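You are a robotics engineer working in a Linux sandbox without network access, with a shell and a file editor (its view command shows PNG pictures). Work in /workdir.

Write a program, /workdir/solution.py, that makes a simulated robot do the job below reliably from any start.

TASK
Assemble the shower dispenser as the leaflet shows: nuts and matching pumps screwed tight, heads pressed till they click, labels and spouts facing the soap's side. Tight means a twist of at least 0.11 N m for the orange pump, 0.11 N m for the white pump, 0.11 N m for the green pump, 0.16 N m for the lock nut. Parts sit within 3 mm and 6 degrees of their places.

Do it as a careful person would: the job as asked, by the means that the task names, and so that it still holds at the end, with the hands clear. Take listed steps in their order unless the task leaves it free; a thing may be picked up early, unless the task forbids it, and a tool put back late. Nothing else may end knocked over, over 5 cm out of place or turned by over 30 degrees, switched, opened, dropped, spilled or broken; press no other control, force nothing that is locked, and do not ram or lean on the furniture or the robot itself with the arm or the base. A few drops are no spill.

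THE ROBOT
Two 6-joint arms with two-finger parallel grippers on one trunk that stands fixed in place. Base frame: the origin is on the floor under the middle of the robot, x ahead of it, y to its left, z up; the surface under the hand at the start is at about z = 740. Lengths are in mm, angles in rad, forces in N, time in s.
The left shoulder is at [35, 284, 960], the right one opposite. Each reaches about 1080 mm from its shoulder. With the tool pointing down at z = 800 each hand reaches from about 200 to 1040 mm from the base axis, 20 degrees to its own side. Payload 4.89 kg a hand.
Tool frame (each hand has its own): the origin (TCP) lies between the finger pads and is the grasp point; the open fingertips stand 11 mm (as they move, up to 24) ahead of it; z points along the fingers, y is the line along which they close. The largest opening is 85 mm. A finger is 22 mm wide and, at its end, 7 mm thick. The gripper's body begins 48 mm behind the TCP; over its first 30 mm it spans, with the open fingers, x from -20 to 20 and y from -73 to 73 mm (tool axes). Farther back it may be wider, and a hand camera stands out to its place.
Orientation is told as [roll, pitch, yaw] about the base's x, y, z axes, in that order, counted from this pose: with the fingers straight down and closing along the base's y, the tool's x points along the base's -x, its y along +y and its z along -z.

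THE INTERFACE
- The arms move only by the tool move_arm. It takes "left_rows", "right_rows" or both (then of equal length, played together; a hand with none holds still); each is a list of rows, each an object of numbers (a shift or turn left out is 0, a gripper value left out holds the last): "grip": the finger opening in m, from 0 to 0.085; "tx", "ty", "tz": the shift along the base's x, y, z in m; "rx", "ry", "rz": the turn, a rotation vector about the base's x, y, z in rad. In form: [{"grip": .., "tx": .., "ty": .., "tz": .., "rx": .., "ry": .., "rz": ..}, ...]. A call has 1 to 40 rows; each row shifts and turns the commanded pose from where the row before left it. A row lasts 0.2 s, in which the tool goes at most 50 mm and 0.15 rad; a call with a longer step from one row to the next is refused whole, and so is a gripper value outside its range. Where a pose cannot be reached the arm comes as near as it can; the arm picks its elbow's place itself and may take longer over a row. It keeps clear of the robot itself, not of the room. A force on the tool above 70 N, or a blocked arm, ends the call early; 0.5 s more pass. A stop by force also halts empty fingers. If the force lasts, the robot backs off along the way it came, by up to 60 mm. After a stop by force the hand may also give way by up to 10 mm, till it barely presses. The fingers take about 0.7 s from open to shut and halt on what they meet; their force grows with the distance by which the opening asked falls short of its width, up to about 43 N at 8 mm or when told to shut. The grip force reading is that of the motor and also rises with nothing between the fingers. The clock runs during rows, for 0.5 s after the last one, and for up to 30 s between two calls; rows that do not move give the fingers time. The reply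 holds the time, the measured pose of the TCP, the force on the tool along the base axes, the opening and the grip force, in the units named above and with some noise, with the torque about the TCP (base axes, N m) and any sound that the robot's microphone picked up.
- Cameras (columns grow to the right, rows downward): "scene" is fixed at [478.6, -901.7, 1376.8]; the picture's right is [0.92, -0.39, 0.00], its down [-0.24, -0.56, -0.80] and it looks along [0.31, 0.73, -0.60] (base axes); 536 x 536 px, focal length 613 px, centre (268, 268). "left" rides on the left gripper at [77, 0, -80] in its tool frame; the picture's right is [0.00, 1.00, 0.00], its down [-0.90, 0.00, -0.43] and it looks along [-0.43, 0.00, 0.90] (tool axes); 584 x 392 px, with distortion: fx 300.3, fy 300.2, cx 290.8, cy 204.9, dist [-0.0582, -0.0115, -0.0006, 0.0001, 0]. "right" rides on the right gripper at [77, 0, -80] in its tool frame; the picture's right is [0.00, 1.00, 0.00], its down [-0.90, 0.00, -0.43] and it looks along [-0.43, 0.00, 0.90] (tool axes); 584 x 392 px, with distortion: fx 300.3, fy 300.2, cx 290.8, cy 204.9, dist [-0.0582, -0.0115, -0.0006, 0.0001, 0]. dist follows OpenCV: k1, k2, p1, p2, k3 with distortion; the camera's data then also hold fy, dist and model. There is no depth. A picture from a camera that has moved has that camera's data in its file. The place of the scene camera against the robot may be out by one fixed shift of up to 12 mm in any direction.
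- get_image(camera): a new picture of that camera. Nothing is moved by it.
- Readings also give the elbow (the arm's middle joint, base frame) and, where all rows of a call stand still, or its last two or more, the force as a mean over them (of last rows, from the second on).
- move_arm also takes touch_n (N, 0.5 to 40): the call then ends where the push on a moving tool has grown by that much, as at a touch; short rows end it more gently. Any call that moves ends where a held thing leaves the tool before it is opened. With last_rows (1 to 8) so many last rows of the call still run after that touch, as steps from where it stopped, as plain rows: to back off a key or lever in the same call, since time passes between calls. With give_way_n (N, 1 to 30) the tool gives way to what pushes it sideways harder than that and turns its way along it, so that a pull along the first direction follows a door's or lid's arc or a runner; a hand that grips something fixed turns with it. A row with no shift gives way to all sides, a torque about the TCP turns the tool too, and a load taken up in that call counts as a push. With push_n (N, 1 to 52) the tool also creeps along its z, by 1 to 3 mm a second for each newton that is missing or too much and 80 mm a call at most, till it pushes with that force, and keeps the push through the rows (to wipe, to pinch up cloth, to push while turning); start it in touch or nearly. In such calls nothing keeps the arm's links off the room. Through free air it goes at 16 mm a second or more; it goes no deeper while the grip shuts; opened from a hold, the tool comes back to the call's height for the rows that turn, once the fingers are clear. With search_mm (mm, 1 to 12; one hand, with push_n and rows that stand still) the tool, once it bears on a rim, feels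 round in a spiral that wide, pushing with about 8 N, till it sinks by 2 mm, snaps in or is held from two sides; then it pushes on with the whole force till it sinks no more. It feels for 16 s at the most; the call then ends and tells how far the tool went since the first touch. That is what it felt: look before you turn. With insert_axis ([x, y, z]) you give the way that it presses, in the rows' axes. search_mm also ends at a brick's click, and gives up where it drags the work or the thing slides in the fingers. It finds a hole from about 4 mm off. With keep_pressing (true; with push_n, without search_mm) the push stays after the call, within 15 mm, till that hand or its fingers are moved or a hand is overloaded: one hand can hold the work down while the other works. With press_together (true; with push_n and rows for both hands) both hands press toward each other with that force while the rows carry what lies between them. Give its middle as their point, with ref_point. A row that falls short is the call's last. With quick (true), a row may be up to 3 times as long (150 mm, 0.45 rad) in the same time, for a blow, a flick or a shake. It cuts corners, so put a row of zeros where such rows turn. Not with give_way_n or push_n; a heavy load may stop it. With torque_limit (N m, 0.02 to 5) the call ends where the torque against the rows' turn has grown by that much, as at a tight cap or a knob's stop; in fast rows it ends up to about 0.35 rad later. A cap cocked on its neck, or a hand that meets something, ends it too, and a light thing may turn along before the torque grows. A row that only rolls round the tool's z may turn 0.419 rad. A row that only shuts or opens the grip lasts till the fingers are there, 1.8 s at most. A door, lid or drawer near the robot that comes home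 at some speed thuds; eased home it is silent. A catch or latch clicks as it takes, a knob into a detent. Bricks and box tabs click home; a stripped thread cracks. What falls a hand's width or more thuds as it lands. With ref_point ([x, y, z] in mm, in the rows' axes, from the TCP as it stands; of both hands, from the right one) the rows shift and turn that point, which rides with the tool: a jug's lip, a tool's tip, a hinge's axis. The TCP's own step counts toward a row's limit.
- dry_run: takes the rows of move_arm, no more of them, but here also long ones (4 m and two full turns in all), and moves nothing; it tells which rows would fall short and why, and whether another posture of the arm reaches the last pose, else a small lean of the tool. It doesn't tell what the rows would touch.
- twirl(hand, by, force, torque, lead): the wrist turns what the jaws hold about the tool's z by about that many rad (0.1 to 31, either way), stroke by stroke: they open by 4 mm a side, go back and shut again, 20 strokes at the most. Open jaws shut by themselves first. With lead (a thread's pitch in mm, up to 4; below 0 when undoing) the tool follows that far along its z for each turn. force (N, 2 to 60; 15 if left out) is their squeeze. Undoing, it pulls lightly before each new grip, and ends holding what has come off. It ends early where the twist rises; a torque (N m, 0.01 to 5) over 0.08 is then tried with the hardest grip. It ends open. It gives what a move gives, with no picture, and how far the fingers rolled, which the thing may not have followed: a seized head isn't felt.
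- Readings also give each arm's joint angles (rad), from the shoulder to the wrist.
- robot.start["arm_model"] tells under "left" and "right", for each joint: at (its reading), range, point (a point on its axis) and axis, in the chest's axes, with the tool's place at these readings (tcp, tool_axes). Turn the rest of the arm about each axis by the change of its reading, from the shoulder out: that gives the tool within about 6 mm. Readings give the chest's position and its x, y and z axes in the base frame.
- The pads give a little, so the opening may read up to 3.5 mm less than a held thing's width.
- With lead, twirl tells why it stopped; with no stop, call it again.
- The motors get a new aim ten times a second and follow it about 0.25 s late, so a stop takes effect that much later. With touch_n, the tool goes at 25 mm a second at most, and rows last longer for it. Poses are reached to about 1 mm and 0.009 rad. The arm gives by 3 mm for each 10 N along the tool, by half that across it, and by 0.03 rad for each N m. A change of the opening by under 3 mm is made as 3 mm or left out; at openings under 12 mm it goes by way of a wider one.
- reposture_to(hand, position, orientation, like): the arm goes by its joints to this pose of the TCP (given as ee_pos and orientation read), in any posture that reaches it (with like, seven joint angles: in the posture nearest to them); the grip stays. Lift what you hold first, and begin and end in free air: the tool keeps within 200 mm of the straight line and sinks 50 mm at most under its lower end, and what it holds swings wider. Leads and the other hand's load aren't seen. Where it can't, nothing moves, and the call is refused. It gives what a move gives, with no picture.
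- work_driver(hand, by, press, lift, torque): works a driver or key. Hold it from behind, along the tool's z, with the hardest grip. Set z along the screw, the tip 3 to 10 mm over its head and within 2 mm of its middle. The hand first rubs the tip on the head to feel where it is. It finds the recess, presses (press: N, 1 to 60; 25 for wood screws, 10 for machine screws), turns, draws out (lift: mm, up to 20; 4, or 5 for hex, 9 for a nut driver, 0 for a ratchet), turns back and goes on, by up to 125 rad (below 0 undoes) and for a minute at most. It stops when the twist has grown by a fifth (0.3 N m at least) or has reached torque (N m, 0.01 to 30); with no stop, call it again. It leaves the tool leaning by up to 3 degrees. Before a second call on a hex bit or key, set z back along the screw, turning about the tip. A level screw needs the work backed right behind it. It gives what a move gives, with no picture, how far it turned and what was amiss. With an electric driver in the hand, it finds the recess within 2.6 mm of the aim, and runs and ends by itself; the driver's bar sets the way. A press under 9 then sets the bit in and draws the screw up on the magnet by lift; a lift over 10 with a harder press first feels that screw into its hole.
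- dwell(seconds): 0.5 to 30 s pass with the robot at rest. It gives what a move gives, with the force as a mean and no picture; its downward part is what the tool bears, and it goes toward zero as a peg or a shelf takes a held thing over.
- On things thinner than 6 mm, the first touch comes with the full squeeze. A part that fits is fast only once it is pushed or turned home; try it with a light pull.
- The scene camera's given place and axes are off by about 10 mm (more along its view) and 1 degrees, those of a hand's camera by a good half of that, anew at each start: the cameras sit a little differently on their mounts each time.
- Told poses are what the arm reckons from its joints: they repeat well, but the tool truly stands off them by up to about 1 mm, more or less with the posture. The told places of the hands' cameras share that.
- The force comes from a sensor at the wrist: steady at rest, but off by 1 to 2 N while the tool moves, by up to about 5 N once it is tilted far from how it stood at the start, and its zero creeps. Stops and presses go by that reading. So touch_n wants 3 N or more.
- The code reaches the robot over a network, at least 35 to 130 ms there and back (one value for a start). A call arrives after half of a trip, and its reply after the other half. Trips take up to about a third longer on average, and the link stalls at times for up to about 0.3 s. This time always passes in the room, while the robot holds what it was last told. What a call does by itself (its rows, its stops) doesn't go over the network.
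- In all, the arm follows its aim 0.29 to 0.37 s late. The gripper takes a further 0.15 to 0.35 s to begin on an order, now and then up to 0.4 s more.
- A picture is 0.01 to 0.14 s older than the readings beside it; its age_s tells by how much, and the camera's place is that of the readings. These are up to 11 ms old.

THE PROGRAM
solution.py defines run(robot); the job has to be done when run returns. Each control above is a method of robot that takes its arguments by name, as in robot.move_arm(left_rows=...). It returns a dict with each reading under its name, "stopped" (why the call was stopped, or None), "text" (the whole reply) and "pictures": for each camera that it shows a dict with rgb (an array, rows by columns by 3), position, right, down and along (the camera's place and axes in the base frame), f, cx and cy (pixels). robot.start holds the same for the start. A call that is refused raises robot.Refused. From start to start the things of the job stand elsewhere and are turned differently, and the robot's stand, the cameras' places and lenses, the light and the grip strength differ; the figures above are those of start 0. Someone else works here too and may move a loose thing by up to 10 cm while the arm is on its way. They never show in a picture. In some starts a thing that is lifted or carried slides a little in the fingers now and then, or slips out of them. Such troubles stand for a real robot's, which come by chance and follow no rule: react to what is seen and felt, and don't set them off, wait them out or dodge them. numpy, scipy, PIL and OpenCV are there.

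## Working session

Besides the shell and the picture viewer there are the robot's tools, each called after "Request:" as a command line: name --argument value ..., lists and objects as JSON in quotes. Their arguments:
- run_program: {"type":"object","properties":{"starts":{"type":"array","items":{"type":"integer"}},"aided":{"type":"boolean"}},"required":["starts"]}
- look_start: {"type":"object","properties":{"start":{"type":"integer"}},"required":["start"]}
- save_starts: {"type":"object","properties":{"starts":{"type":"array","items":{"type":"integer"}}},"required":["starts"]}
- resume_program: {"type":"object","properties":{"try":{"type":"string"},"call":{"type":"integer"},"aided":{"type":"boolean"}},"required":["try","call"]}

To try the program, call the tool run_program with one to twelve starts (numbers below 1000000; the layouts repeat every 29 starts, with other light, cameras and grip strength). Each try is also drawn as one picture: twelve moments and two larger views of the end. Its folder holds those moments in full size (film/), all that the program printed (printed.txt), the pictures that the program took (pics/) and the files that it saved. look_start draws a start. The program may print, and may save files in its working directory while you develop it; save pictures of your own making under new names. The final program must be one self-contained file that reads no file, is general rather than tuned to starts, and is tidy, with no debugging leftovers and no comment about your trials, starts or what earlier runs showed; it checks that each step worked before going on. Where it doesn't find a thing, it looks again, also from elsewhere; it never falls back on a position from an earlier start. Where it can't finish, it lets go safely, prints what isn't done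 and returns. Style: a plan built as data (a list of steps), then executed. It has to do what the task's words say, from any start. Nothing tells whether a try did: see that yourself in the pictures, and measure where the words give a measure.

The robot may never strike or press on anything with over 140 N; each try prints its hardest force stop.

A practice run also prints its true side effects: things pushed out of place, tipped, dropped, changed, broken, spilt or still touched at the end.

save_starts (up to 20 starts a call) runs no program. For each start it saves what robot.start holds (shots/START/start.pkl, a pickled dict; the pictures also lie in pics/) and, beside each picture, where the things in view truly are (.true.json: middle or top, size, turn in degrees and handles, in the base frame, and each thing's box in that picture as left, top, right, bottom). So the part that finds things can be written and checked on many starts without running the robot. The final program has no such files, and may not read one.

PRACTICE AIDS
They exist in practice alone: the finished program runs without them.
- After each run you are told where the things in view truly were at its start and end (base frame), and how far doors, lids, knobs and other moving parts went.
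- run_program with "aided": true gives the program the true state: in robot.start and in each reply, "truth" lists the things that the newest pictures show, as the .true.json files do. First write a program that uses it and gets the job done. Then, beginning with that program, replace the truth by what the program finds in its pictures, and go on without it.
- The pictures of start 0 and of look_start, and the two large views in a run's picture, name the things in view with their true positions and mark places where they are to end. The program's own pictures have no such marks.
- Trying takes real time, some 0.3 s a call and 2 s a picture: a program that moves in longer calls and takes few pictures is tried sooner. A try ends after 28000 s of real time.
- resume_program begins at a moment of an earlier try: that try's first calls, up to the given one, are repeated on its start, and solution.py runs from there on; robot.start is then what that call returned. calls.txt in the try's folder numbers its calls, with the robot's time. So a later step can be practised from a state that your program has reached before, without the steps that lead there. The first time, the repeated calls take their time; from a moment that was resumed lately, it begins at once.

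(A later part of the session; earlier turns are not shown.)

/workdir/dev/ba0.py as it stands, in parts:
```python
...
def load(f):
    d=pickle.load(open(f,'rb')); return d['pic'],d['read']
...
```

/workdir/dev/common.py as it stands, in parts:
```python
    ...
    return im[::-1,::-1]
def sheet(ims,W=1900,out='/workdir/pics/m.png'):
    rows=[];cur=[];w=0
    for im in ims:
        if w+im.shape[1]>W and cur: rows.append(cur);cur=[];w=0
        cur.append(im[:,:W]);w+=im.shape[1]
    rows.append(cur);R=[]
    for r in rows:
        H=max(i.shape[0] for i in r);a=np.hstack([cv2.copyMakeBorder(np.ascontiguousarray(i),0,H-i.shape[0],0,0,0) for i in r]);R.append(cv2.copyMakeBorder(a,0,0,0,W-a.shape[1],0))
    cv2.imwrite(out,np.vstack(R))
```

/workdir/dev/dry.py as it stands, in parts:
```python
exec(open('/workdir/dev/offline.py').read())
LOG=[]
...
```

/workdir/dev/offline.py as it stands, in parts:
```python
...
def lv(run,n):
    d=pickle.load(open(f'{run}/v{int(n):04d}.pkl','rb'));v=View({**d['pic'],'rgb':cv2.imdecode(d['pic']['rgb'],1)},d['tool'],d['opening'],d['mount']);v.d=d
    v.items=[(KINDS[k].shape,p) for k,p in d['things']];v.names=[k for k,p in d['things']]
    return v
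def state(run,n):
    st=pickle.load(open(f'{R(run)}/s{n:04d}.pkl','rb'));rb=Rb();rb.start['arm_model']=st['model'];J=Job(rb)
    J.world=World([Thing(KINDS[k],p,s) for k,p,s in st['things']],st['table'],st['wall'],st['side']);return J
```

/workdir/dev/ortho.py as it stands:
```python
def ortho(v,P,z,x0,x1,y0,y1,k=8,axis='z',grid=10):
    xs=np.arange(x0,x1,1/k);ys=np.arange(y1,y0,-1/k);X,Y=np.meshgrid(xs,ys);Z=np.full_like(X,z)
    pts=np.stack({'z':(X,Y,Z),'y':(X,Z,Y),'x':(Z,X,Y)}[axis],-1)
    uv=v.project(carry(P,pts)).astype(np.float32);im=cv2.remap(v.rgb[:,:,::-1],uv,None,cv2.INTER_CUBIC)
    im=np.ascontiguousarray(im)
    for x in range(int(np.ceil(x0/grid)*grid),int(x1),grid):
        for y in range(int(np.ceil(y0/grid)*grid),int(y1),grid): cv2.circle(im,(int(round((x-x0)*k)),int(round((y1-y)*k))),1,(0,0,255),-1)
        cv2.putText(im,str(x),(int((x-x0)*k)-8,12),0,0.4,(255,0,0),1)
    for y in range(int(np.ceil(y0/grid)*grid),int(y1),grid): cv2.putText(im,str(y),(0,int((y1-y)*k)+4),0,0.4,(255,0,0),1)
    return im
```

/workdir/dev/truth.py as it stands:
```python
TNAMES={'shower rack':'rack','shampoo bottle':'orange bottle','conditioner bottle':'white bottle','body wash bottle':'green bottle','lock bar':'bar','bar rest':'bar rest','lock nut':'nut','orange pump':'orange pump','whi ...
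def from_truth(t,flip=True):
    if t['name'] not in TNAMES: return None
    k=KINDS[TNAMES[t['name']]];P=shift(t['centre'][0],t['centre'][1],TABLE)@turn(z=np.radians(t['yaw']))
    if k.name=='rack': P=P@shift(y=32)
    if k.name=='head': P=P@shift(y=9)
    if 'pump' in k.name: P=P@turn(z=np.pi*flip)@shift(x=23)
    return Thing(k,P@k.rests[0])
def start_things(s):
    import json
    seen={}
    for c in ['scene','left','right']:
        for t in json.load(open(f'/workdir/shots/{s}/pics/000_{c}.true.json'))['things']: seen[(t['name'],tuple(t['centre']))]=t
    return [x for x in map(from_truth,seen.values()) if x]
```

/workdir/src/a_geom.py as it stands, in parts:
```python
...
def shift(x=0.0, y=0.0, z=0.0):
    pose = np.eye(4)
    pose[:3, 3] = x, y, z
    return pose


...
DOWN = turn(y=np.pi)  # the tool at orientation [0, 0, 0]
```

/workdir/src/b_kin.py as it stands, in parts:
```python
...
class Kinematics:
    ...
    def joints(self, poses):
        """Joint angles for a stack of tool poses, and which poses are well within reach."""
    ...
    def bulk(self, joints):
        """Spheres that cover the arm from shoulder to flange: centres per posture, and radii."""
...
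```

View /workdir/runs/026_start146/film.png

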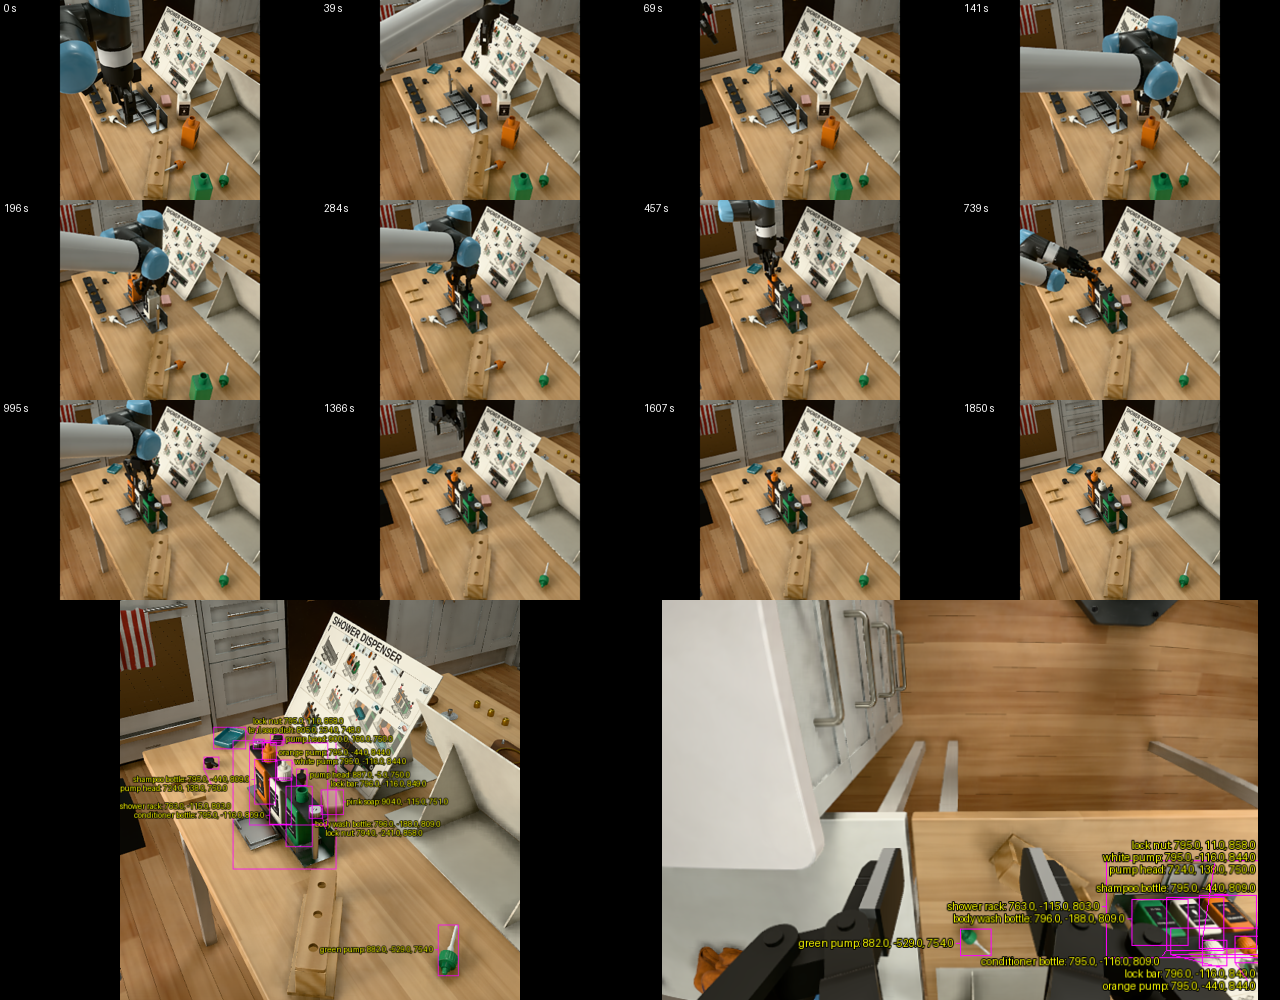

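```bash
cd /workdir; cat dev/offline.py; cat src/g_z_find.py; ls runs/026_start146 | head -50; ls runs/026_start146/film
```

```text
exec(open('/workdir/dev/common.py').read());exec(src(*'abcdefghijklm'))
exec(open('/workdir/dev/ortho.py').read());exec(open('/workdir/dev/truth.py').read())
np.set_printoptions(suppress=True,linewidth=170,precision=2)
class Rb:
    def __init__(s,n=0): s.start=pickle.load(open(f'/workdir/shots/{n}/start.pkl','rb'))
def survey_data(run):
    d=pickle.load(open(run+'/data.pkl','rb'));V=[]
    cache=run+'/mounts.pkl';M=pickle.load(open(cache,'rb')) if os.path.exists(cache) else {}
    for h in HANDS:
        ss=[s for s in d['store'] if s['hand']==h]
        vs=[View({**s['pic'],'rgb':cv2.imdecode(s['pic']['rgb'],1)},s['tool'],s['opening'],np.eye(4)) for s in ss]
        if h not in M: M[h]=calibrate(vs)
        for v in vs: v.remount(M[h]);v.hand=h
        w=table_colour(vs)
        for v in vs: v.wood=w
        V+=vs
    pickle.dump(M,open(cache,'wb'))
    T=d['things'];return V,list(T.values() if isinstance(T,dict) else T)
def saved_world(run):
    st=pickle.load(open(run+'/world.pkl','rb'))
    W=World([Thing(KINDS[k],p,s) for k,p,s in st['things']],st['table'],st['wall'])
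    b=W.named('bar')[0];W.things.append(Thing(KINDS['bar rest'],shift(*b.pose[:2,3],TABLE)@turn(z=yaw_of(b.pose))))
    return W
def R(x): return glob.glob(f'/workdir/runs/{x}*')[0]
def lv(run,n):
    d=pickle.load(open(f'{run}/v{int(n):04d}.pkl','rb'));v=View({**d['pic'],'rgb':cv2.imdecode(d['pic']['rgb'],1)},d['tool'],d['opening'],d['mount']);v.d=d
    v.items=[(KINDS[k].shape,p) for k,p in d['things']];v.names=[k for k,p in d['things']]
    return v
def state(run,n):
    st=pickle.load(open(f'{R(run)}/s{n:04d}.pkl','rb'));rb=Rb();rb.start['arm_model']=st['model'];J=Job(rb)
    J.world=World([Thing(KINDS[k],p,s) for k,p,s in st['things']],st['table'],st['wall'],st['side']);return J


# ---------------------------------------------------------------- finding things

CELL = 2.5
WORK_AREA = ((540, 1220), (-800, 560))


def ramp(values, low, high):
    return np.clip((values - low) / (high - low), 0, 1)


def plane(area, height=0.0, cell=CELL):
    x, y = np.meshgrid(*(np.arange(low, high + cell / 2, cell) for low, high in area), indexing="ij")
    return np.stack([x, y, np.full_like(x, TABLE + height)], -1)


def table_colour(views):
    """The table's colour as it would show if no channel were overexposed."""
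    points = plane(((700, 950), (-500, 300)), cell=5)
    pixels = 1 + np.vstack([view.smooth[at][view.free[at]] for view in views for at in [view.index(view.project(points))]])
    wooden = pixels[pixels[:, 0] > 1.25 * pixels[:, 2]]
    sound = wooden[wooden[:, 0] <= max(250, np.percentile(wooden[:, 0], 10))]
    return np.median(sound / sound[:, 1:2], 0) * np.median(wooden[:, 1])


def tints(pixels, wood):
    """How well these pixels match each named colour, judged against the colour of the table."""
    light = np.log((pixels + 8) / (wood + 8))
    red, blue = light[..., 0] - light[..., 1] + 0.19, light[..., 2] - light[..., 1] - 0.27
    level, pale = light.mean(-1), ramp(blue, -0.19, -0.1)
    tinted = pale * ramp(-pixels.min(-1), -245, -232)
    pink, teal = tinted * ramp(red + 0.7 * blue, 0.04, 0.1), tinted * ramp(-red, 0.05, 0.13)
    grey = pale * (1 - pink) * (1 - teal)
    return {"orange": ramp(red, 0.29, 0.41), "green": (1 - pale) * ramp(-red, 0.05, 0.17), "pink": pink, "teal": teal,
            "steel": grey, "white": grey * ramp(level, -0.5, -0.15), "black": pale * ramp(-level, 0.2, 0.55)}


def creases(view):
    """Where the brightness changes sharply."""
    light = np.log(view.smooth.mean(2) + 20)
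    return ramp(np.hypot(*np.gradient(light)), 0.01, 0.06)


def nearest(views, point, bodies):
    """The few views that show the point largest."""
    views = [view for view in views if in_sight(view, np.array([point]), bodies)[0]]
    return sorted(views, key=lambda view: np.linalg.norm(view.eye - point))[:4]


class Finder:
    """Finds things on the table in a set of views. What is known already is masked out."""

    def __init__(self, views, world, area=WORK_AREA):
        self.views, self.world, self.area = views, world, area
        self.maps = [{name: (255 * values).astype(np.uint8)
                      for name, values in {**tints(view.smooth, view.wood), "creased": creases(view)}.items()}
                     for view in views]
        self.unexplained = [view.free.copy() for view in views]
        for thing in world.placed():
            self.mask(thing)

    def mask(self, thing):
        for view, unexplained in zip(self.views, self.unexplained):
            unexplained &= ~view.cover([solid for solid in thing.kind.shape.solids if not solid.blends], thing.pose)

    def votes(self, height, colours):
        """For each cell of a level plane, the share of the views in which it has each of these colours."""
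        points = plane(self.area, height).astype(np.float32)
        total, count = np.zeros((len(colours), *points.shape[:2]), np.float32), 0.02
        for view, maps, unexplained in zip(self.views, self.maps, self.unexplained):
            at = view.index(view.project(points, view.pose.astype(np.float32)))
            weight = unexplained[at] * (300 / np.linalg.norm(points - view.eye, axis=-1)) ** 3
            total += [weight * np.max([maps[name][at] for name in colour.split()], 0) / 255 for colour in colours]
            count = count + weight
        return dict(zip(colours, (total / count).astype(np.float32)))

    def guesses(self, kind, rest, number):
        """The poses at which the colours best match a thing that lies so, and how well."""
        solids = [solid for solid in kind.shape.solids if solid.colour]
        parts = set()
        for solid in solids:
            heights = carry(rest, solid.points)[:, 2]
            levels = (heights.min() + 5, heights.max() - 4) if np.ptp(heights) > 40 else (heights.mean(),)
            parts |= {(3 * round(level / 3), solid.colour) for level in levels}
        votes = {height: self.votes(height, [c for h, c in parts if h == height]) for height in dict(parts)}
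        radius = CELL * (np.linalg.norm(carry(rest, kind.shape.points)[:, :2], axis=1).max() // CELL + 5)
        span = 2 * np.pi / (1 if abs(rest[2, 2]) < 0.9 else 4 if kind.labelled else kind.turns)
        yaws = np.linspace(0, span, int(span * radius / 8) + 1, endpoint=False)
        scores = 1
        for height, colour in parts:
            layers = []
            for yaw in yaws:
                local = carry(inverse(shift(z=TABLE) @ turn(z=yaw) @ rest), plane([(-radius, radius)] * 2, height))
                gaps = np.array([solid.gap(local) for solid in solids])
                gap = gaps[[solid.colour == colour for solid in solids]].min(0)
                inside, around = gap < 1, (gaps.min(0) > 3) & (gap < 11)
                kernel = inside / max(inside.sum(), 1) - around / max(around.sum(), 1)
                layers.append(cv2.filter2D(votes[height][colour], -1, kernel.astype(np.float32)))
            scores = scores * (np.array(layers).clip(0) + 0.01) ** (1 / len(parts))
        points = plane(self.area)
        scores *= (points[..., 0] < self.world.wall_at(points[..., 1]) - 18) & (points[..., 1] > self.world.side)
        found = []
        for _ in range(number):
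            turned, *cell = np.unravel_index(scores.argmax(), scores.shape)
            place = points[tuple(cell)]
            found.append((scores.max(), shift(*place) @ turn(z=yaws[turned]) @ rest))
            alike = abs((yaws - yaws[turned] + span / 2) % span - span / 2) < 0.4 + 4 / radius
            scores[alike[:, None, None] & (np.linalg.norm(points - place, axis=-1) < 15)] = 0
        return found

    def match(self, kind, rests):
        """The share of edges found for the best match of this kind, and its pose."""
        guesses = sorted((guess for rest in rests for guess in self.guesses(kind, rest, 6)), key=lambda g: -g[0])
        best, result = 0.0, (0.0, None)
        for score, pose in guesses:
            if score > max(0.1, 0.6 * guesses[0][0]) and result[0] < 0.88:
                bodies = self.world.bodies()
                pose, share = kind.fit(pose, nearest(self.views, carry(pose, kind.shape.middle), bodies), 5.0, bodies)
                note("  guess", kind.name, pose[:3, 3].round(), round(score, 2), round(share, 2))
                if share + score / 2 > best:
                    best, result = share + score / 2, (share, pose)
        return result

    def find(self, things, fallen=False):
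        """Gives these things the poses at which they show, the clearest first."""
        for doubt in (0.0, 0.15):
            for thing in [thing for thing in things if thing.pose is None]:
                kind = thing.kind
                share, pose = self.match(kind, kind.rests if fallen else kind.rests[:1])
                if share > kind.clear - doubt:
                    self.world.place(thing, pose)
                    self.mask(thing)

    def bounds(self):
        """Where the pale stands at the back begin, for each y, and where the pale side table begins."""
        grey = (self.votes(0, ["steel"])["steel"] > 0.4).astype(np.uint8)
        grey = cv2.morphologyEx(grey, cv2.MORPH_CLOSE, np.ones((3, 3), np.uint8))
        wide, deep = (cv2.morphologyEx(grey, cv2.MORPH_OPEN, np.ones(size, np.uint8)) > 0 for size in ((9, 61), (91, 9)))
        x, y, _ = np.moveaxis(plane(self.area), -1, 0)
        rack = self.world.rack.pose[:3, 3]
        side = y[deep & (x < rack[0]) & (y < rack[1] - 200)].max(initial=-np.inf)
        front = np.where(wide & (x > rack[0] + 90) & (y > side + 20), x, np.inf).min(0)
        stands = np.isfinite(front)
        front = np.interp(y[0], y[0, stands], front[stands]) if stands.any() else x[-1]
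        return (y[0], ndimage.minimum_filter1d(front, 33)), side


def label_evidence(thing, views, bodies):
    """For each side of a bottle, how much darker its middle is than its upper rim; nan where no view shows it."""
    spots = np.array([(x, -24.3, z) for z in (92, 70, 60, 50, 40, 30) for x in (-13, -10, 10, 13)])
    evidence = np.full(4, np.nan)
    for side in range(4):
        pose = thing.pose @ turn(z=side * np.pi / 2)
        points, differences = carry(pose, spots), []
        for view in views:
            seen = in_sight(view, points, bodies)
            if unit(view.eye - points[0]) @ -pose[:3, 1] > 0.25 and seen[:4].sum() > 1 and seen[4:].sum() > 7:
                light = np.log(view.smooth[view.index(view.project(points))].max(1) + 15)
                differences.append(np.median(light[:4][seen[:4]]) - np.median(light[4:][seen[4:]]))
        if differences:
            evidence[side] = np.median(differences)
    return evidence
calls.txt
film
film.png
log.txt
pics
printed.txt
s0050.pkl
s0071.pkl
s0091.pkl
s0110.pkl
s0130.pkl
s0154.pkl
s0178.pkl
s0211.pkl
s0245.pkl
solution.py
v0003.pkl
v0005.pkl
v0007.pkl
v0009.pkl
v0011.pkl
v0013.pkl
v0015.pkl
v0017.pkl
v0019.pkl
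v0021.pkl
v0023.pkl
v0025.pkl
v0028.pkl
v0030.pkl
v0032.pkl
v0034.pkl
v0036.pkl
v0038.pkl
v0040.pkl
v0042.pkl
v0044.pkl
v0046.pkl
v0048.pkl
v0050.pkl
v0053.pkl
v0055.pkl
v0059.pkl
v0062.pkl
v0064.pkl
v0069.pkl
v0071.pkl
v0073.pkl
v0075.pkl
v0079.pkl
00_0s.png
01_39s.png
02_69s.png
03_141s.png
04_196s.png
05_284s.png
06_457s.png
07_739s.png
08_995s.png
09_1366s.png
10_1607s.png
11_1850s.png
```

```bash
cd /workdir; export OMP_NUM_THREADS=1 OPENBLAS_NUM_THREADS=1; cat > dev/x10.py <<'E'
exec(open('/workdir/dev/offline.py').read())
ims=[]
runs=sorted(glob.glob('/workdir/runs/026_*'))
for r in runs:
    v=lv(r,3)
    ims.append(cv2.putText(v.d['pic'] and cv2.imdecode(v.d['pic']['rgb'],1)[:,:,::-1].copy(),r[-3:],(5,20),0,0.7,(0,0,255),2))
ims=[cv2.resize(i,None,fx=.7,fy=.7) for i in ims]
cv2.imwrite('/workdir/pics/m.png',np.vstack([np.hstack(ims[i:i+3]) for i in range(0,12,3)]))
E
python dev/x10.py; grep -n "move_arm\|get_image" runs/026_start146/calls.txt | sed -n 246,249p | cut -c1-300
```

```text
256:256 1067.0 s get_image
257:257 1070.5 s move_arm
258:258 1070.6 s get_image
259:259 1073.9 s move_arm
```

View /workdir/pics/m.png

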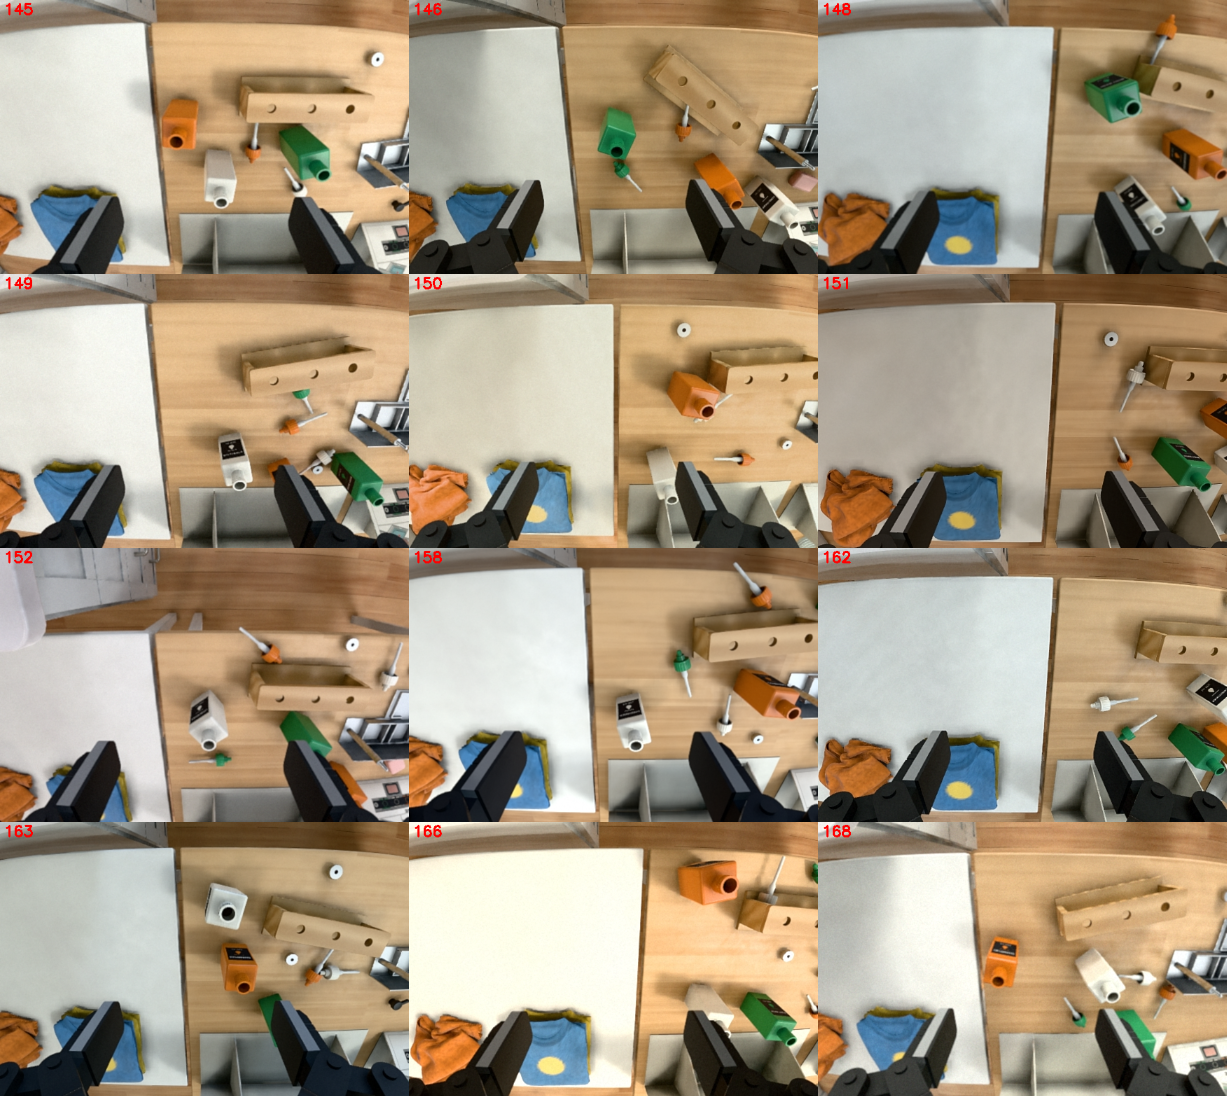

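```bash
cd /workdir; export OMP_NUM_THREADS=1 OPENBLAS_NUM_THREADS=1; cat > dev/x10.py <<'E'
exec(open('/workdir/dev/offline.py').read())
J=state('026_start146',245)
h=J.hands[1]
p=shift(822.7,-582.2,847.8);p[:3,:3]=Rotation.from_euler('xyz',[-0.033,-0.789,0.703]).as_matrix()@DOWN[:3,:3]
j,f=h.arm.joints(p);print(j,f)
c,r=h.arm.bulk(j)
print(np.c_[c[0],r])
print(J.world.side, J.world.wall[1].min())
for r in sorted(glob.glob('/workdir/runs/026_*')):
    s=sorted(glob.glob(r+'/s0*.pkl'))[0];st=pickle.load(open(s,'rb'));print(r[-3:],st['side'],st['wall'][1].min(),[p[:2,3].round() for k,p,s in st['things'] if k=='rack'])
E
python dev/x10.py; ls runs/026_start146/pics | head; ls runs/026_start146/ | grep -v "^v\|^s0"; cat shots/1/pics/*scene.json | head -50
```

```text
[[-0.6   0.77  1.59  0.3   0.74 -1.17]] [ True]
[[ 137.92 -306.11  959.8    62.  ]
 [ 178.49 -333.93 1010.77   62.  ]
 [ 219.06 -361.75 1061.75   62.  ]
 [ 259.64 -389.57 1112.72   62.  ]
 [ 300.21 -417.39 1163.7    62.  ]
 [ 340.78 -445.21 1214.67   62.  ]
 [ 381.35 -473.03 1265.64   62.  ]
 [ 307.26 -581.08 1265.64   48.  ]
 [ 339.94 -603.48 1226.07   48.  ]
 [ 372.62 -625.89 1186.49   48.  ]
 [ 405.29 -648.3  1146.91   48.  ]
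 [ 437.97 -670.7  1107.33   48.  ]
 [ 470.65 -693.11 1067.76   48.  ]
 [ 503.33 -715.52 1028.18   48.  ]
 [ 536.01 -737.93  988.6    48.  ]
 [ 521.87 -758.54  988.6    46.  ]
 [ 550.53 -716.74  988.6    46.  ]
 [ 579.2  -674.94  988.6    46.  ]
 [ 607.86 -633.13  988.6    46.  ]
 [ 588.17 -619.63  981.18   46.  ]
 [ 620.97 -642.12  993.54   46.  ]
 [ 653.76 -664.61 1005.89   46.  ]
 [ 686.56 -687.1  1018.25   46.  ]
 [ 672.5  -697.93 1035.85   45.  ]
 [ 690.08 -684.39 1013.85   45.  ]
 [ 707.65 -670.85  991.84   45.  ]
 [ 725.23 -657.31  969.84   45.  ]
 [ 742.8  -643.76  947.83   45.  ]]
-647.5 977.5
145 -645.0 985.0 [array([ 812., -101.])]
146 -647.5 977.5 [array([ 795., -115.])]
148 -500.0 987.5 [array([796.,  34.])]
149 -645.0 987.5 [array([ 795., -114.])]
150 -550.0 987.5 [array([796., -16.])]
151 -500.0 987.5 [array([802.,  46.])]
152 -647.5 1067.5 [array([ 904., -113.])]
158 -600.0 987.5 [array([797., -68.])]
162 -497.5 982.5 [array([754.,  49.])]
163 -600.0 987.5 [array([795., -65.])]
166 -502.5 985.0 [array([795.,  34.])]
168 -647.5 987.5 [array([ 796., -116.])]
000_left.json
000_left.png
000_right.json
000_right.png
000_scene.json
000_scene.png
004_right.json
004_right.png
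007_right.json
007_right.png
calls.txt
film
film.png
log.txt
pics
printed.txt
solution.py
{"position": [18.9, -1330.7, 1901.3], "right": [0.8402, -0.5423, 0.0], "down": [-0.3265, -0.5059, -0.7984], "along": [0.433, 0.6708, -0.6021], "f": 736.3, "cx": 268.0, "cy": 268.0, "age_s": 0.075}
```

```bash
cd /workdir; export OMP_NUM_THREADS=1 OPENBLAS_NUM_THREADS=1; cat > dev/x10.py <<'E'
import cv2,numpy as np,json,glob
ims=[]
for n in range(29):
    j=json.load(open(glob.glob(f'/workdir/shots/{n}/pics/*scene.json')[0]))
    print(n,j['position'],j['along'])
for n in (1,7,2,3,4,5):
    ims.append(cv2.resize(cv2.imread(glob.glob(f'/workdir/shots/{n}/pics/*scene.png')[0]),(450,450)))
cv2.imwrite('/workdir/pics/m.png',np.vstack([np.hstack(ims[i:i+3]) for i in range(0,6,3)]))
E
python dev/x10.py
```

```text
0 [478.6, -901.7, 1376.8] [0.3118, 0.7339, -0.6035]
1 [18.9, -1330.7, 1901.3] [0.433, 0.6708, -0.6021]
2 [119.0, -972.3, 1571.5] [0.5315, 0.6238, -0.5731]
3 [429.3, 112.6, 1788.8] [0.2902, -0.181, -0.9397]
4 [396.1, 584.0, 1348.3] [0.3838, -0.7179, -0.5807]
5 [619.9, 673.1, 1477.3] [0.2627, -0.6723, -0.6921]
6 [410.5, 647.7, 1945.7] [0.2488, -0.4829, -0.8396]
7 [504.9, -843.3, 1459.5] [0.3853, 0.6333, -0.6712]
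8 [210.4, -211.8, 2159.9] [0.345, 0.0332, -0.938]
9 [405.7, -806.8, 1905.3] [0.2758, 0.5386, -0.7962]
10 [480.3, 672.2, 1446.0] [0.3806, -0.6435, -0.6641]
11 [403.0, -768.4, 1945.5] [0.2779, 0.4653, -0.8404]
12 [606.8, 567.1, 1477.9] [0.2137, -0.6895, -0.692]
13 [369.4, 603.9, 1943.7] [0.288, -0.4924, -0.8213]
14 [450.2, -900.8, 1513.1] [0.2635, 0.6521, -0.7108]
15 [574.3, -887.9, 1344.0] [0.2607, 0.7863, -0.5602]
16 [659.1, 600.7, 1454.0] [0.2137, -0.6805, -0.7009]
17 [564.9, 749.4, 1358.3] [0.2498, -0.7549, -0.6064]
18 [560.9, -130.4, 1797.3] [0.2477, 0.0316, -0.9683]
19 [226.7, -1246.7, 1540.7] [0.3509, 0.7693, -0.5339]
20 [545.8, 523.0, 1467.9] [0.3337, -0.6133, -0.7159]
21 [568.0, 740.5, 1438.7] [0.2884, -0.6954, -0.6582]
22 [387.9, 53.8, 1764.5] [0.3553, -0.1135, -0.9278]
23 [255.3, 219.4, 1600.6] [0.508, -0.355, -0.7848]
24 [513.3, 727.2, 1372.5] [0.3706, -0.7119, -0.5966]
25 [582.1, 394.2, 1632.4] [0.224, -0.5041, -0.8341]
26 [471.1, -713.2, 1479.9] [0.3873, 0.6426, -0.6612]
27 [508.9, 549.0, 1547.4] [0.3371, -0.5244, -0.7819]
28 [375.9, -871.0, 1397.5] [0.3385, 0.7319, -0.5914]
```

View /workdir/pics/m.png

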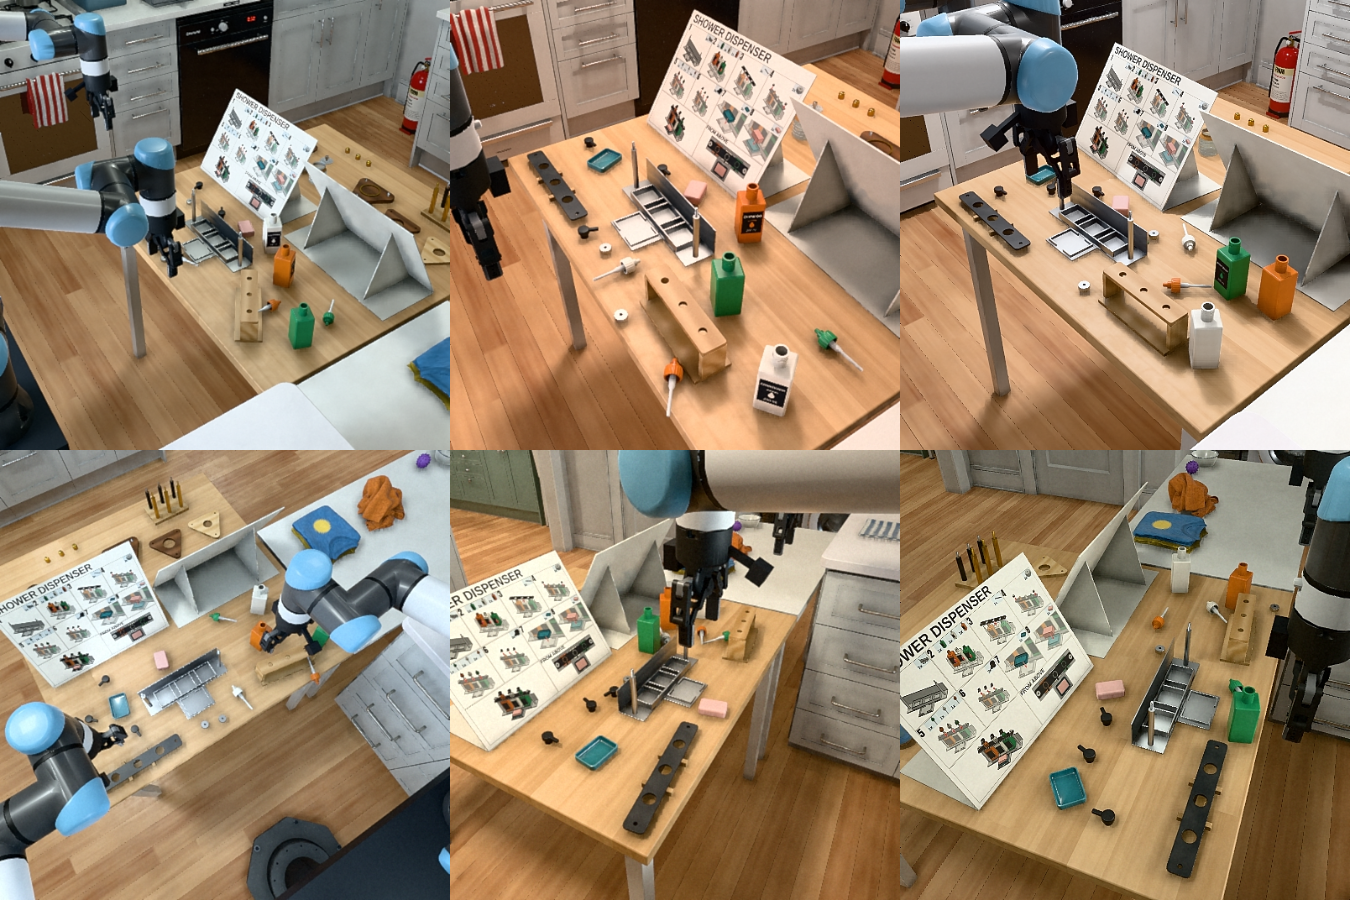

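```bash
cd /workdir; export OMP_NUM_THREADS=1 OPENBLAS_NUM_THREADS=1; cat > dev/x10.py <<'E'
import cv2,numpy as np,json,glob
def ray(n,u,v):
    j=json.load(open(glob.glob(f'/workdir/shots/{n}/pics/*scene.json')[0]))
    d=np.array(j['along'])+np.array(j['right'])*(u-j['cx'])/j['f']+np.array(j['down'])*(v-j['cy'])/j['f']
    return np.array(j['position']),d
k=536/450
for z in (880,900,920,940,960):
    out=[]
    for n,u,v in ((1,165,448),(1,283,384),(1,298,387),(1,350,448),(4,823-450,568-450),(4,898-450,585-450),(4,826-450,520-450)):
        o,d=ray(n,u*k,v*k);out.append((o+d*(z-o[2])/d[2]).round()[:2])
    print(z,*out)
E
python dev/x10.py; python - <<'E'
import cv2,glob,numpy as np
a=cv2.imread(glob.glob('/workdir/shots/4/pics/*scene.png')[0])[50:300,336:536]
b=cv2.imread(glob.glob('/workdir/shots/1/pics/*scene.png')[0])[411:536,180:480]
a=cv2.resize(a,None,fx=3,fy=3);b=cv2.resize(b,None,fx=3,fy=3)
m=np.zeros((750,1500,3),np.uint8);m[:,:600]=a;m[:375,600:]=b
cv2.imwrite('/workdir/pics/m.png',m)
E
```

```text
880 [ 287. -710.] [ 560. -711.] [ 581. -734.] [ 576. -896.] [ 570. -716.] [ 354. -683.] [  675. -1279.]
900 [ 282. -722.] [ 549. -723.] [ 570. -745.] [ 565. -905.] [ 563. -660.] [ 356. -628.] [  663. -1200.]
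920 [ 277. -734.] [ 539. -735.] [ 559. -757.] [ 554. -913.] [ 555. -605.] [ 358. -574.] [  651. -1120.]
940 [ 271. -747.] [ 528. -748.] [ 548. -769.] [ 543. -922.] [ 548. -549.] [ 360. -520.] [  639. -1041.]
960 [ 266. -759.] [ 518. -760.] [ 537. -781.] [ 532. -930.] [ 540. -494.] [ 361. -466.] [ 627. -961.]
```

View /workdir/pics/m.png

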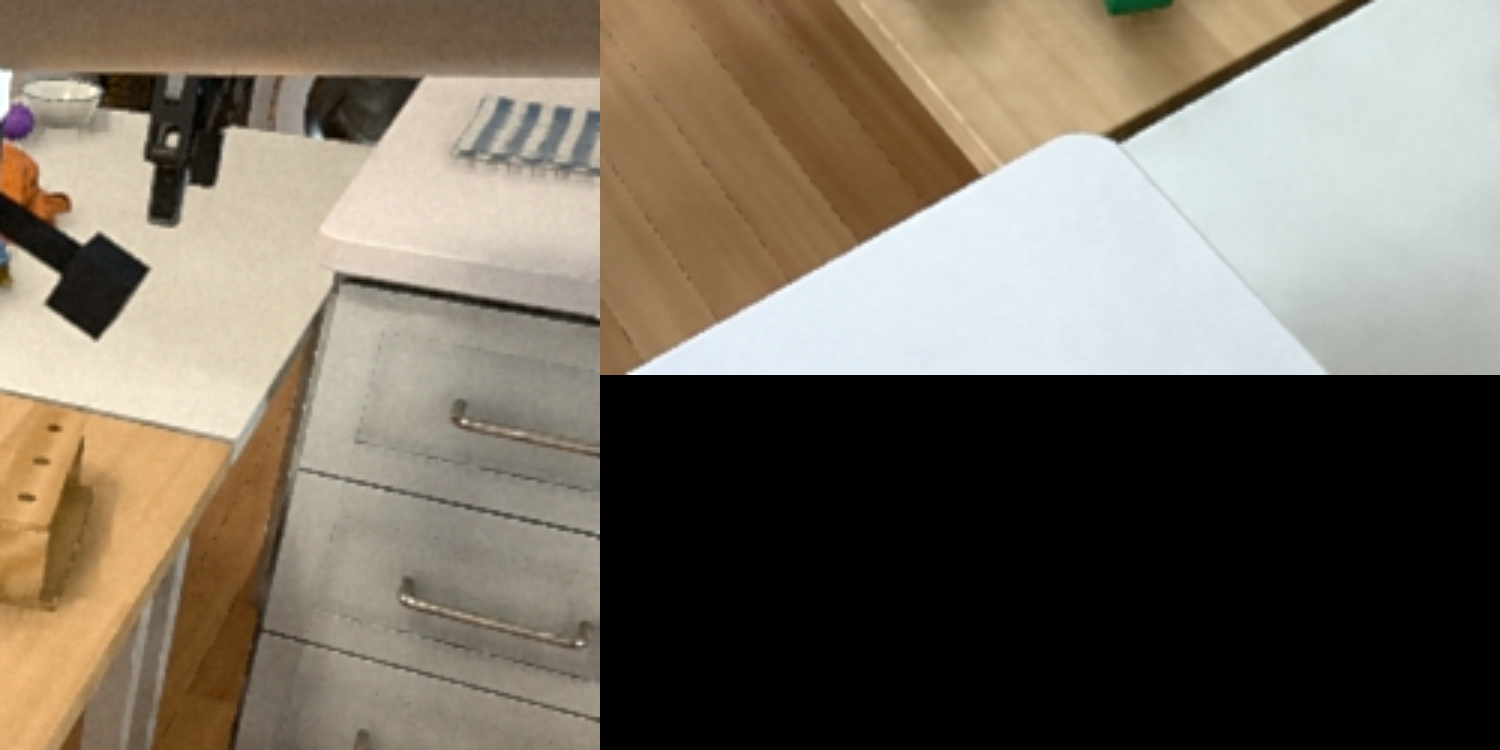

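```bash
cd /workdir; export OMP_NUM_THREADS=1 OPENBLAS_NUM_THREADS=1; cat >> dev/x10.py <<'E'
print()
for z in (900,910,920,930,940):
    out=[]
    for n,u,v in ((1,341.7,455.3),(4,444.3,126),(4,535,142),(4,478,76)):
        o,d=ray(n,u,v);out.append((o+d*(z-o[2])/d[2]).round()[:2])
    print(z,*out)
E
python dev/x10.py | tail -5; for s in 158 168 145 150; do echo == $s; grep -n -B12 -A3 "^Mishap" runs/026_start$s/log.txt | grep -v "guess\|verify" | cut -c1-200 | sed -e "s/stopped in row \([0-9]*\) ([a-z]* hand): the force on the tool change.\?.\?/touch\1/"; done
```

```text
900 [ 559. -724.] [ 585. -768.] [ 362. -757.] [  589. -1347.]
910 [ 553. -730.] [ 581. -738.] [ 363. -727.] [  585. -1304.]
920 [ 548. -736.] [ 577. -708.] [ 364. -697.] [  580. -1261.]
930 [ 542. -742.] [ 572. -678.] [ 365. -667.] [  576. -1218.]
940 [ 537. -748.] [ 568. -648.] [ 365. -637.] [  572. -1175.]
== 158
82-[89 215s] ===== lay lay the green bottle at x = 72 mm of the rack
83-[89 215s] take green bottle right tilts 0.0 0.0 width 47.4 to [ 797. -141.  746.]
84-[93 221s] measure green bottle 2 [-0.09 -0.46  0.  ] [0. 0. 0.] 0.91
85-[95 225s] feel None [-0.27  0.11  0.66] [-0.1  0.3  0.9]
86-[96 227s] gripped green bottle 46.4 [-0.4  0.9  1.7] [ 0.29  0.01 -0.76]
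87-[100 233s]   seen green bottle [ 1.43  0.44 -0.92] [-0.    0.01  0.  ] 0.53 apart 0.62 
88-[100 233s] measure rack 1 [0.08 0.05 0.  ] [ 0.  0. -0.] 0.87
89-[102 239s] feel touch22-0.1  -0.29 23.8 ] [ 0.1 -0.6 -1.1]
90-[102 239s] lowered [ 0.07 -0.33 20.8 ]
91-[103 256s] search [[-1.5, -1.5, 0.2]]  [3.1 0.1 6.7]
92-[104 258s] feel touch3[-0.8  0.3 23.8] [ 0.4  1.  -1.9]
93-[104 258s] lowered [-2.43 -1.63 20.8 ]
94:Mishap: the green bottle does not go in
95-[107 264s]   seen green bottle [-1.5  -0.41  1.37] [ 0.   -0.03 -0.  ] 0.43 apart 1.28 SLID
96-[109 266s] feel touch3[-0.96  0.18 22.31] [ 0.1  0.6 -1.7]
== 168
142-[166 541s] move_arm {'push_n': 8, 'search_mm': 3, 'insert_axis': [0, 0, -1]} -> [795.4, -241.4, 887.3] [0.004, -0.01, 0.176] 24.1 {'stopped': 'stopped in row 3 (right hand): it sank and bears agai
143-[166 541s] search [[-0.9, -0.4, -0.1]]  it sank and bears again, or is held fro [0.2 0.7 1.3]
144-[167 543s] feel touch3[0.  0.  9.1] [0.5 0.4 0.9]
145-[167 543s] lowered [-1.44 -0.42  6.1 ]
146-[168 609s] twirl {'hand': 'right', 'by': 31.0, 'force': 15, 'torque': 0.22, 'lead': 1.0} -> [795.3, -241.0, 884.6] [0.005, 0.012, -2.611] 35.7 {'fingers rolled': 18.5, 'strokes': 7}
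147-[168 609s] twirled 3.94
148-[169 673s] twirl {'hand': 'right', 'by': 26.760042619953886, 'force': 15, 'torque': 0.22, 'lead': 1.0} -> [795.2, -240.8, 881.6] [-0.002, 0.007, -2.595] 35.7 {'fingers rolled': 15.708, 'strokes': 
149-[169 673s] twirled 0.94
150-[170 708s] twirl {'hand': 'right', 'by': 7.910486698415125, 'force': 15, 'torque': 0.22, 'lead': 1.0} -> [794.8, -241.0, 881.5] [0.005, -0.01, -0.021] 36.0 {'fingers rolled': 3.491, 'strokes': 4, 
151-[170 708s] twirled 0.84
152-[175 714s] measure rack 2 [-0.29 -0.85  0.  ] [ 0.    0.   -0.01] 0.76
153-[175 714s] inspect nut 2 [-0.67 -1.04  3.4 ] [-0. -0.  0.] 0.87
154:Mishap: the nut does not sit right
--
165-[229 824s] measure rack 2 [0.91 0.13 0.  ] [ 0.  0. -0.] 0.77
166-[231 828s] feel None [-0.57  0.32 -0.16] [-0.4  0.   0.3]
167-[232 831s] gripped nut 22.3 [-1.5  0.6  1.1] [0.46 0.1  0.06]
168-[233 832s] feel touch3[-0.47  0.02  8.94] [-0.4  0.1  0.4]
169-[234 844s] twirl {'hand': 'right', 'by': 22.99013143564599, 'force': 15, 'torque': 0.22, 'lead': 1.0} -> [793.5, -241.0, 882.5] [-0.007, 0.0, 0.087] 33.9 {'strokes': 2, 'stopped': 'the twist at th
170-[234 844s] twirled 3.34
171-[239 851s] measure rack 2 [-0.15 -0.34  0.  ] [ 0.    0.   -0.01] 0.77
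172-[239 851s] inspect nut 2 [-0.4  -1.4   3.97] [ 0.  0. -0.] 0.83
173:Mishap: the nut does not sit right
== 145
54-[66 171s] ===== lay lay the orange bottle at x = -72 mm of the rack
55-[66 171s] take orange bottle right tilts 0.0 0.0 width 47.4 to [803. -30. 746.]
56-[70 182s] measure orange bottle 2 [0.08 0.11 0.  ] [ 0.  0. -0.] 0.88
57-[72 186s] feel None [ 0.42 -0.14  0.66] [0.  0.3 0.3]
58-[73 187s] gripped orange bottle 46.0 [0.2 0.3 0.4] [-0.33 -0.12 -0.86]
59-[77 197s]   seen orange bottle [-0.62  0.12  0.06] [ 0.  0. -0.] 0.9 apart 0.34 
60-[77 197s] measure rack 1 [ 0.14 -0.01  0.  ] [ 0.  0. -0.] 0.92
61-[79 204s] feel touch25 0.23 -0.32  9.2 ] [-0.3 -0.3 -1.7]
62-[79 204s] lowered [ 0.24 -0.21  6.2 ]
63-[80 222s] search [[-0.9, 1.6, 0.2]]  [-4.  -5.3  6.8]
64-[81 223s] feel touch3[0.6 0.4 9.6] [-1.  -2.2  0.2]
65-[81 223s] lowered [-0.16  2.09  6.6 ]
66:Mishap: the orange bottle does not go in
67-[84 234s]   seen orange bottle [-0.17  0.16  0.02] [-0.  0.  0.] 0.63 apart 0.17 
68-[86 237s] feel touch7[0.19 0.88 9.4 ] [ 0.1 -0.3 -1.2]
== 150
184-[254 980s] feel None [-0.16 -0.1  -0.22] [ 0.1 -0.8  0.1]
185-[255 982s] gripped white pump 29.2 [-0.2 -0.6  0. ] [ 0.14 -0.08  0.12]
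186-[256 983s] feel touch4 [ 0.14 -0.2   5.78] [-0.1 -0.1  0.5]
187-[257 1049s] twirl {'hand': 'left', 'by': 21.306805224745013, 'force': 15, 'torque': 0.16, 'lead': 3.6} -> [794.6, -15.4, 887.6] [0.017, -0.002, -2.965] 43.7 {'fingers rolled': 18.151, 'strokes': 7
188-[257 1049s] twirled 4.26
189-[258 1076s] twirl {'hand': 'left', 'by': 9.438566311183653, 'force': 15, 'torque': 0.16, 'lead': 3.6} -> [795.1, -15.2, 886.3] [0.003, -0.018, -1.953] 43.7 {'fingers rolled': 2.234, 'strokes': 3, 
190-[258 1076s] twirled 2.96
191-[263 1084s] measure rack 2 [0.62 0.07 0.  ] [0.   0.   0.01] 0.86
192-[263 1084s] inspect white pump 2 [-0.15 -0.33  0.55] [ 0. -0.  0.] 0.77
193-[263 1084s] ===== screw screw the green pump at x = 72 mm of the rack
194-[263 1084s] take green pump right tilts 0.53 1.05 width 28.4 to [796. -88. 866.]
195-[268 1104s] measure green pump 2 [-0.26  0.61 -0.69] [-0.02 -0.01 -0.  ] 0.21
196:Mishap: the green pump is not where it was
--
300-[462 1591s] ===== lay lay the soap at x = 0 mm of the rack
301-[462 1591s] take soap left tilts 0.28 0.28 width 60.8 to [731. -17. 750.]
302-[466 1600s] measure soap 2 [ 1.18 -1.02  0.  ] [0.   0.   0.01] 0.89
303-[468 1604s] feel None [ 0.14 -0.   -0.45] [-0.3 -0.5  0.8]
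304-[469 1605s] gripped soap 61.9 [-0.6 -0.4  0.9] [-0.03  0.12  0.17]
305-[473 1612s]   seen soap [ 0.72 -0.08 -0.57] [-0.    0.02  0.  ] 0.95 apart 0.14 
306-[475 1617s]   seen soap [ 1.16 -0.15 -0.81] [ 0.    0.02 -0.  ] 0.96 apart 0.31 
307-[475 1617s] measure rack 2 [-0.16  0.06  0.  ] [0. 0. 0.] 0.74
308-[477 1622s] feel touch12[ 0.44 -0.38  7.2 ] [-0.2  0.1  1. ]
309-[477 1622s] lowered [ 0.59 -0.33  4.2 ]
310-[482 1628s] measure rack 2 [ 0.3  -0.05  0.  ] [ 0.  0. -0.] 0.84
311-[482 1628s] inspect soap 2 [ 0.32 -3.39  1.71] [ 0.   -0.   -0.01] 1.0
312:Mishap: the soap does not sit right
315-[534 1727s] take soap right tilts 0.28 0.28 width 60.8 to [730. -16. 750.]
```

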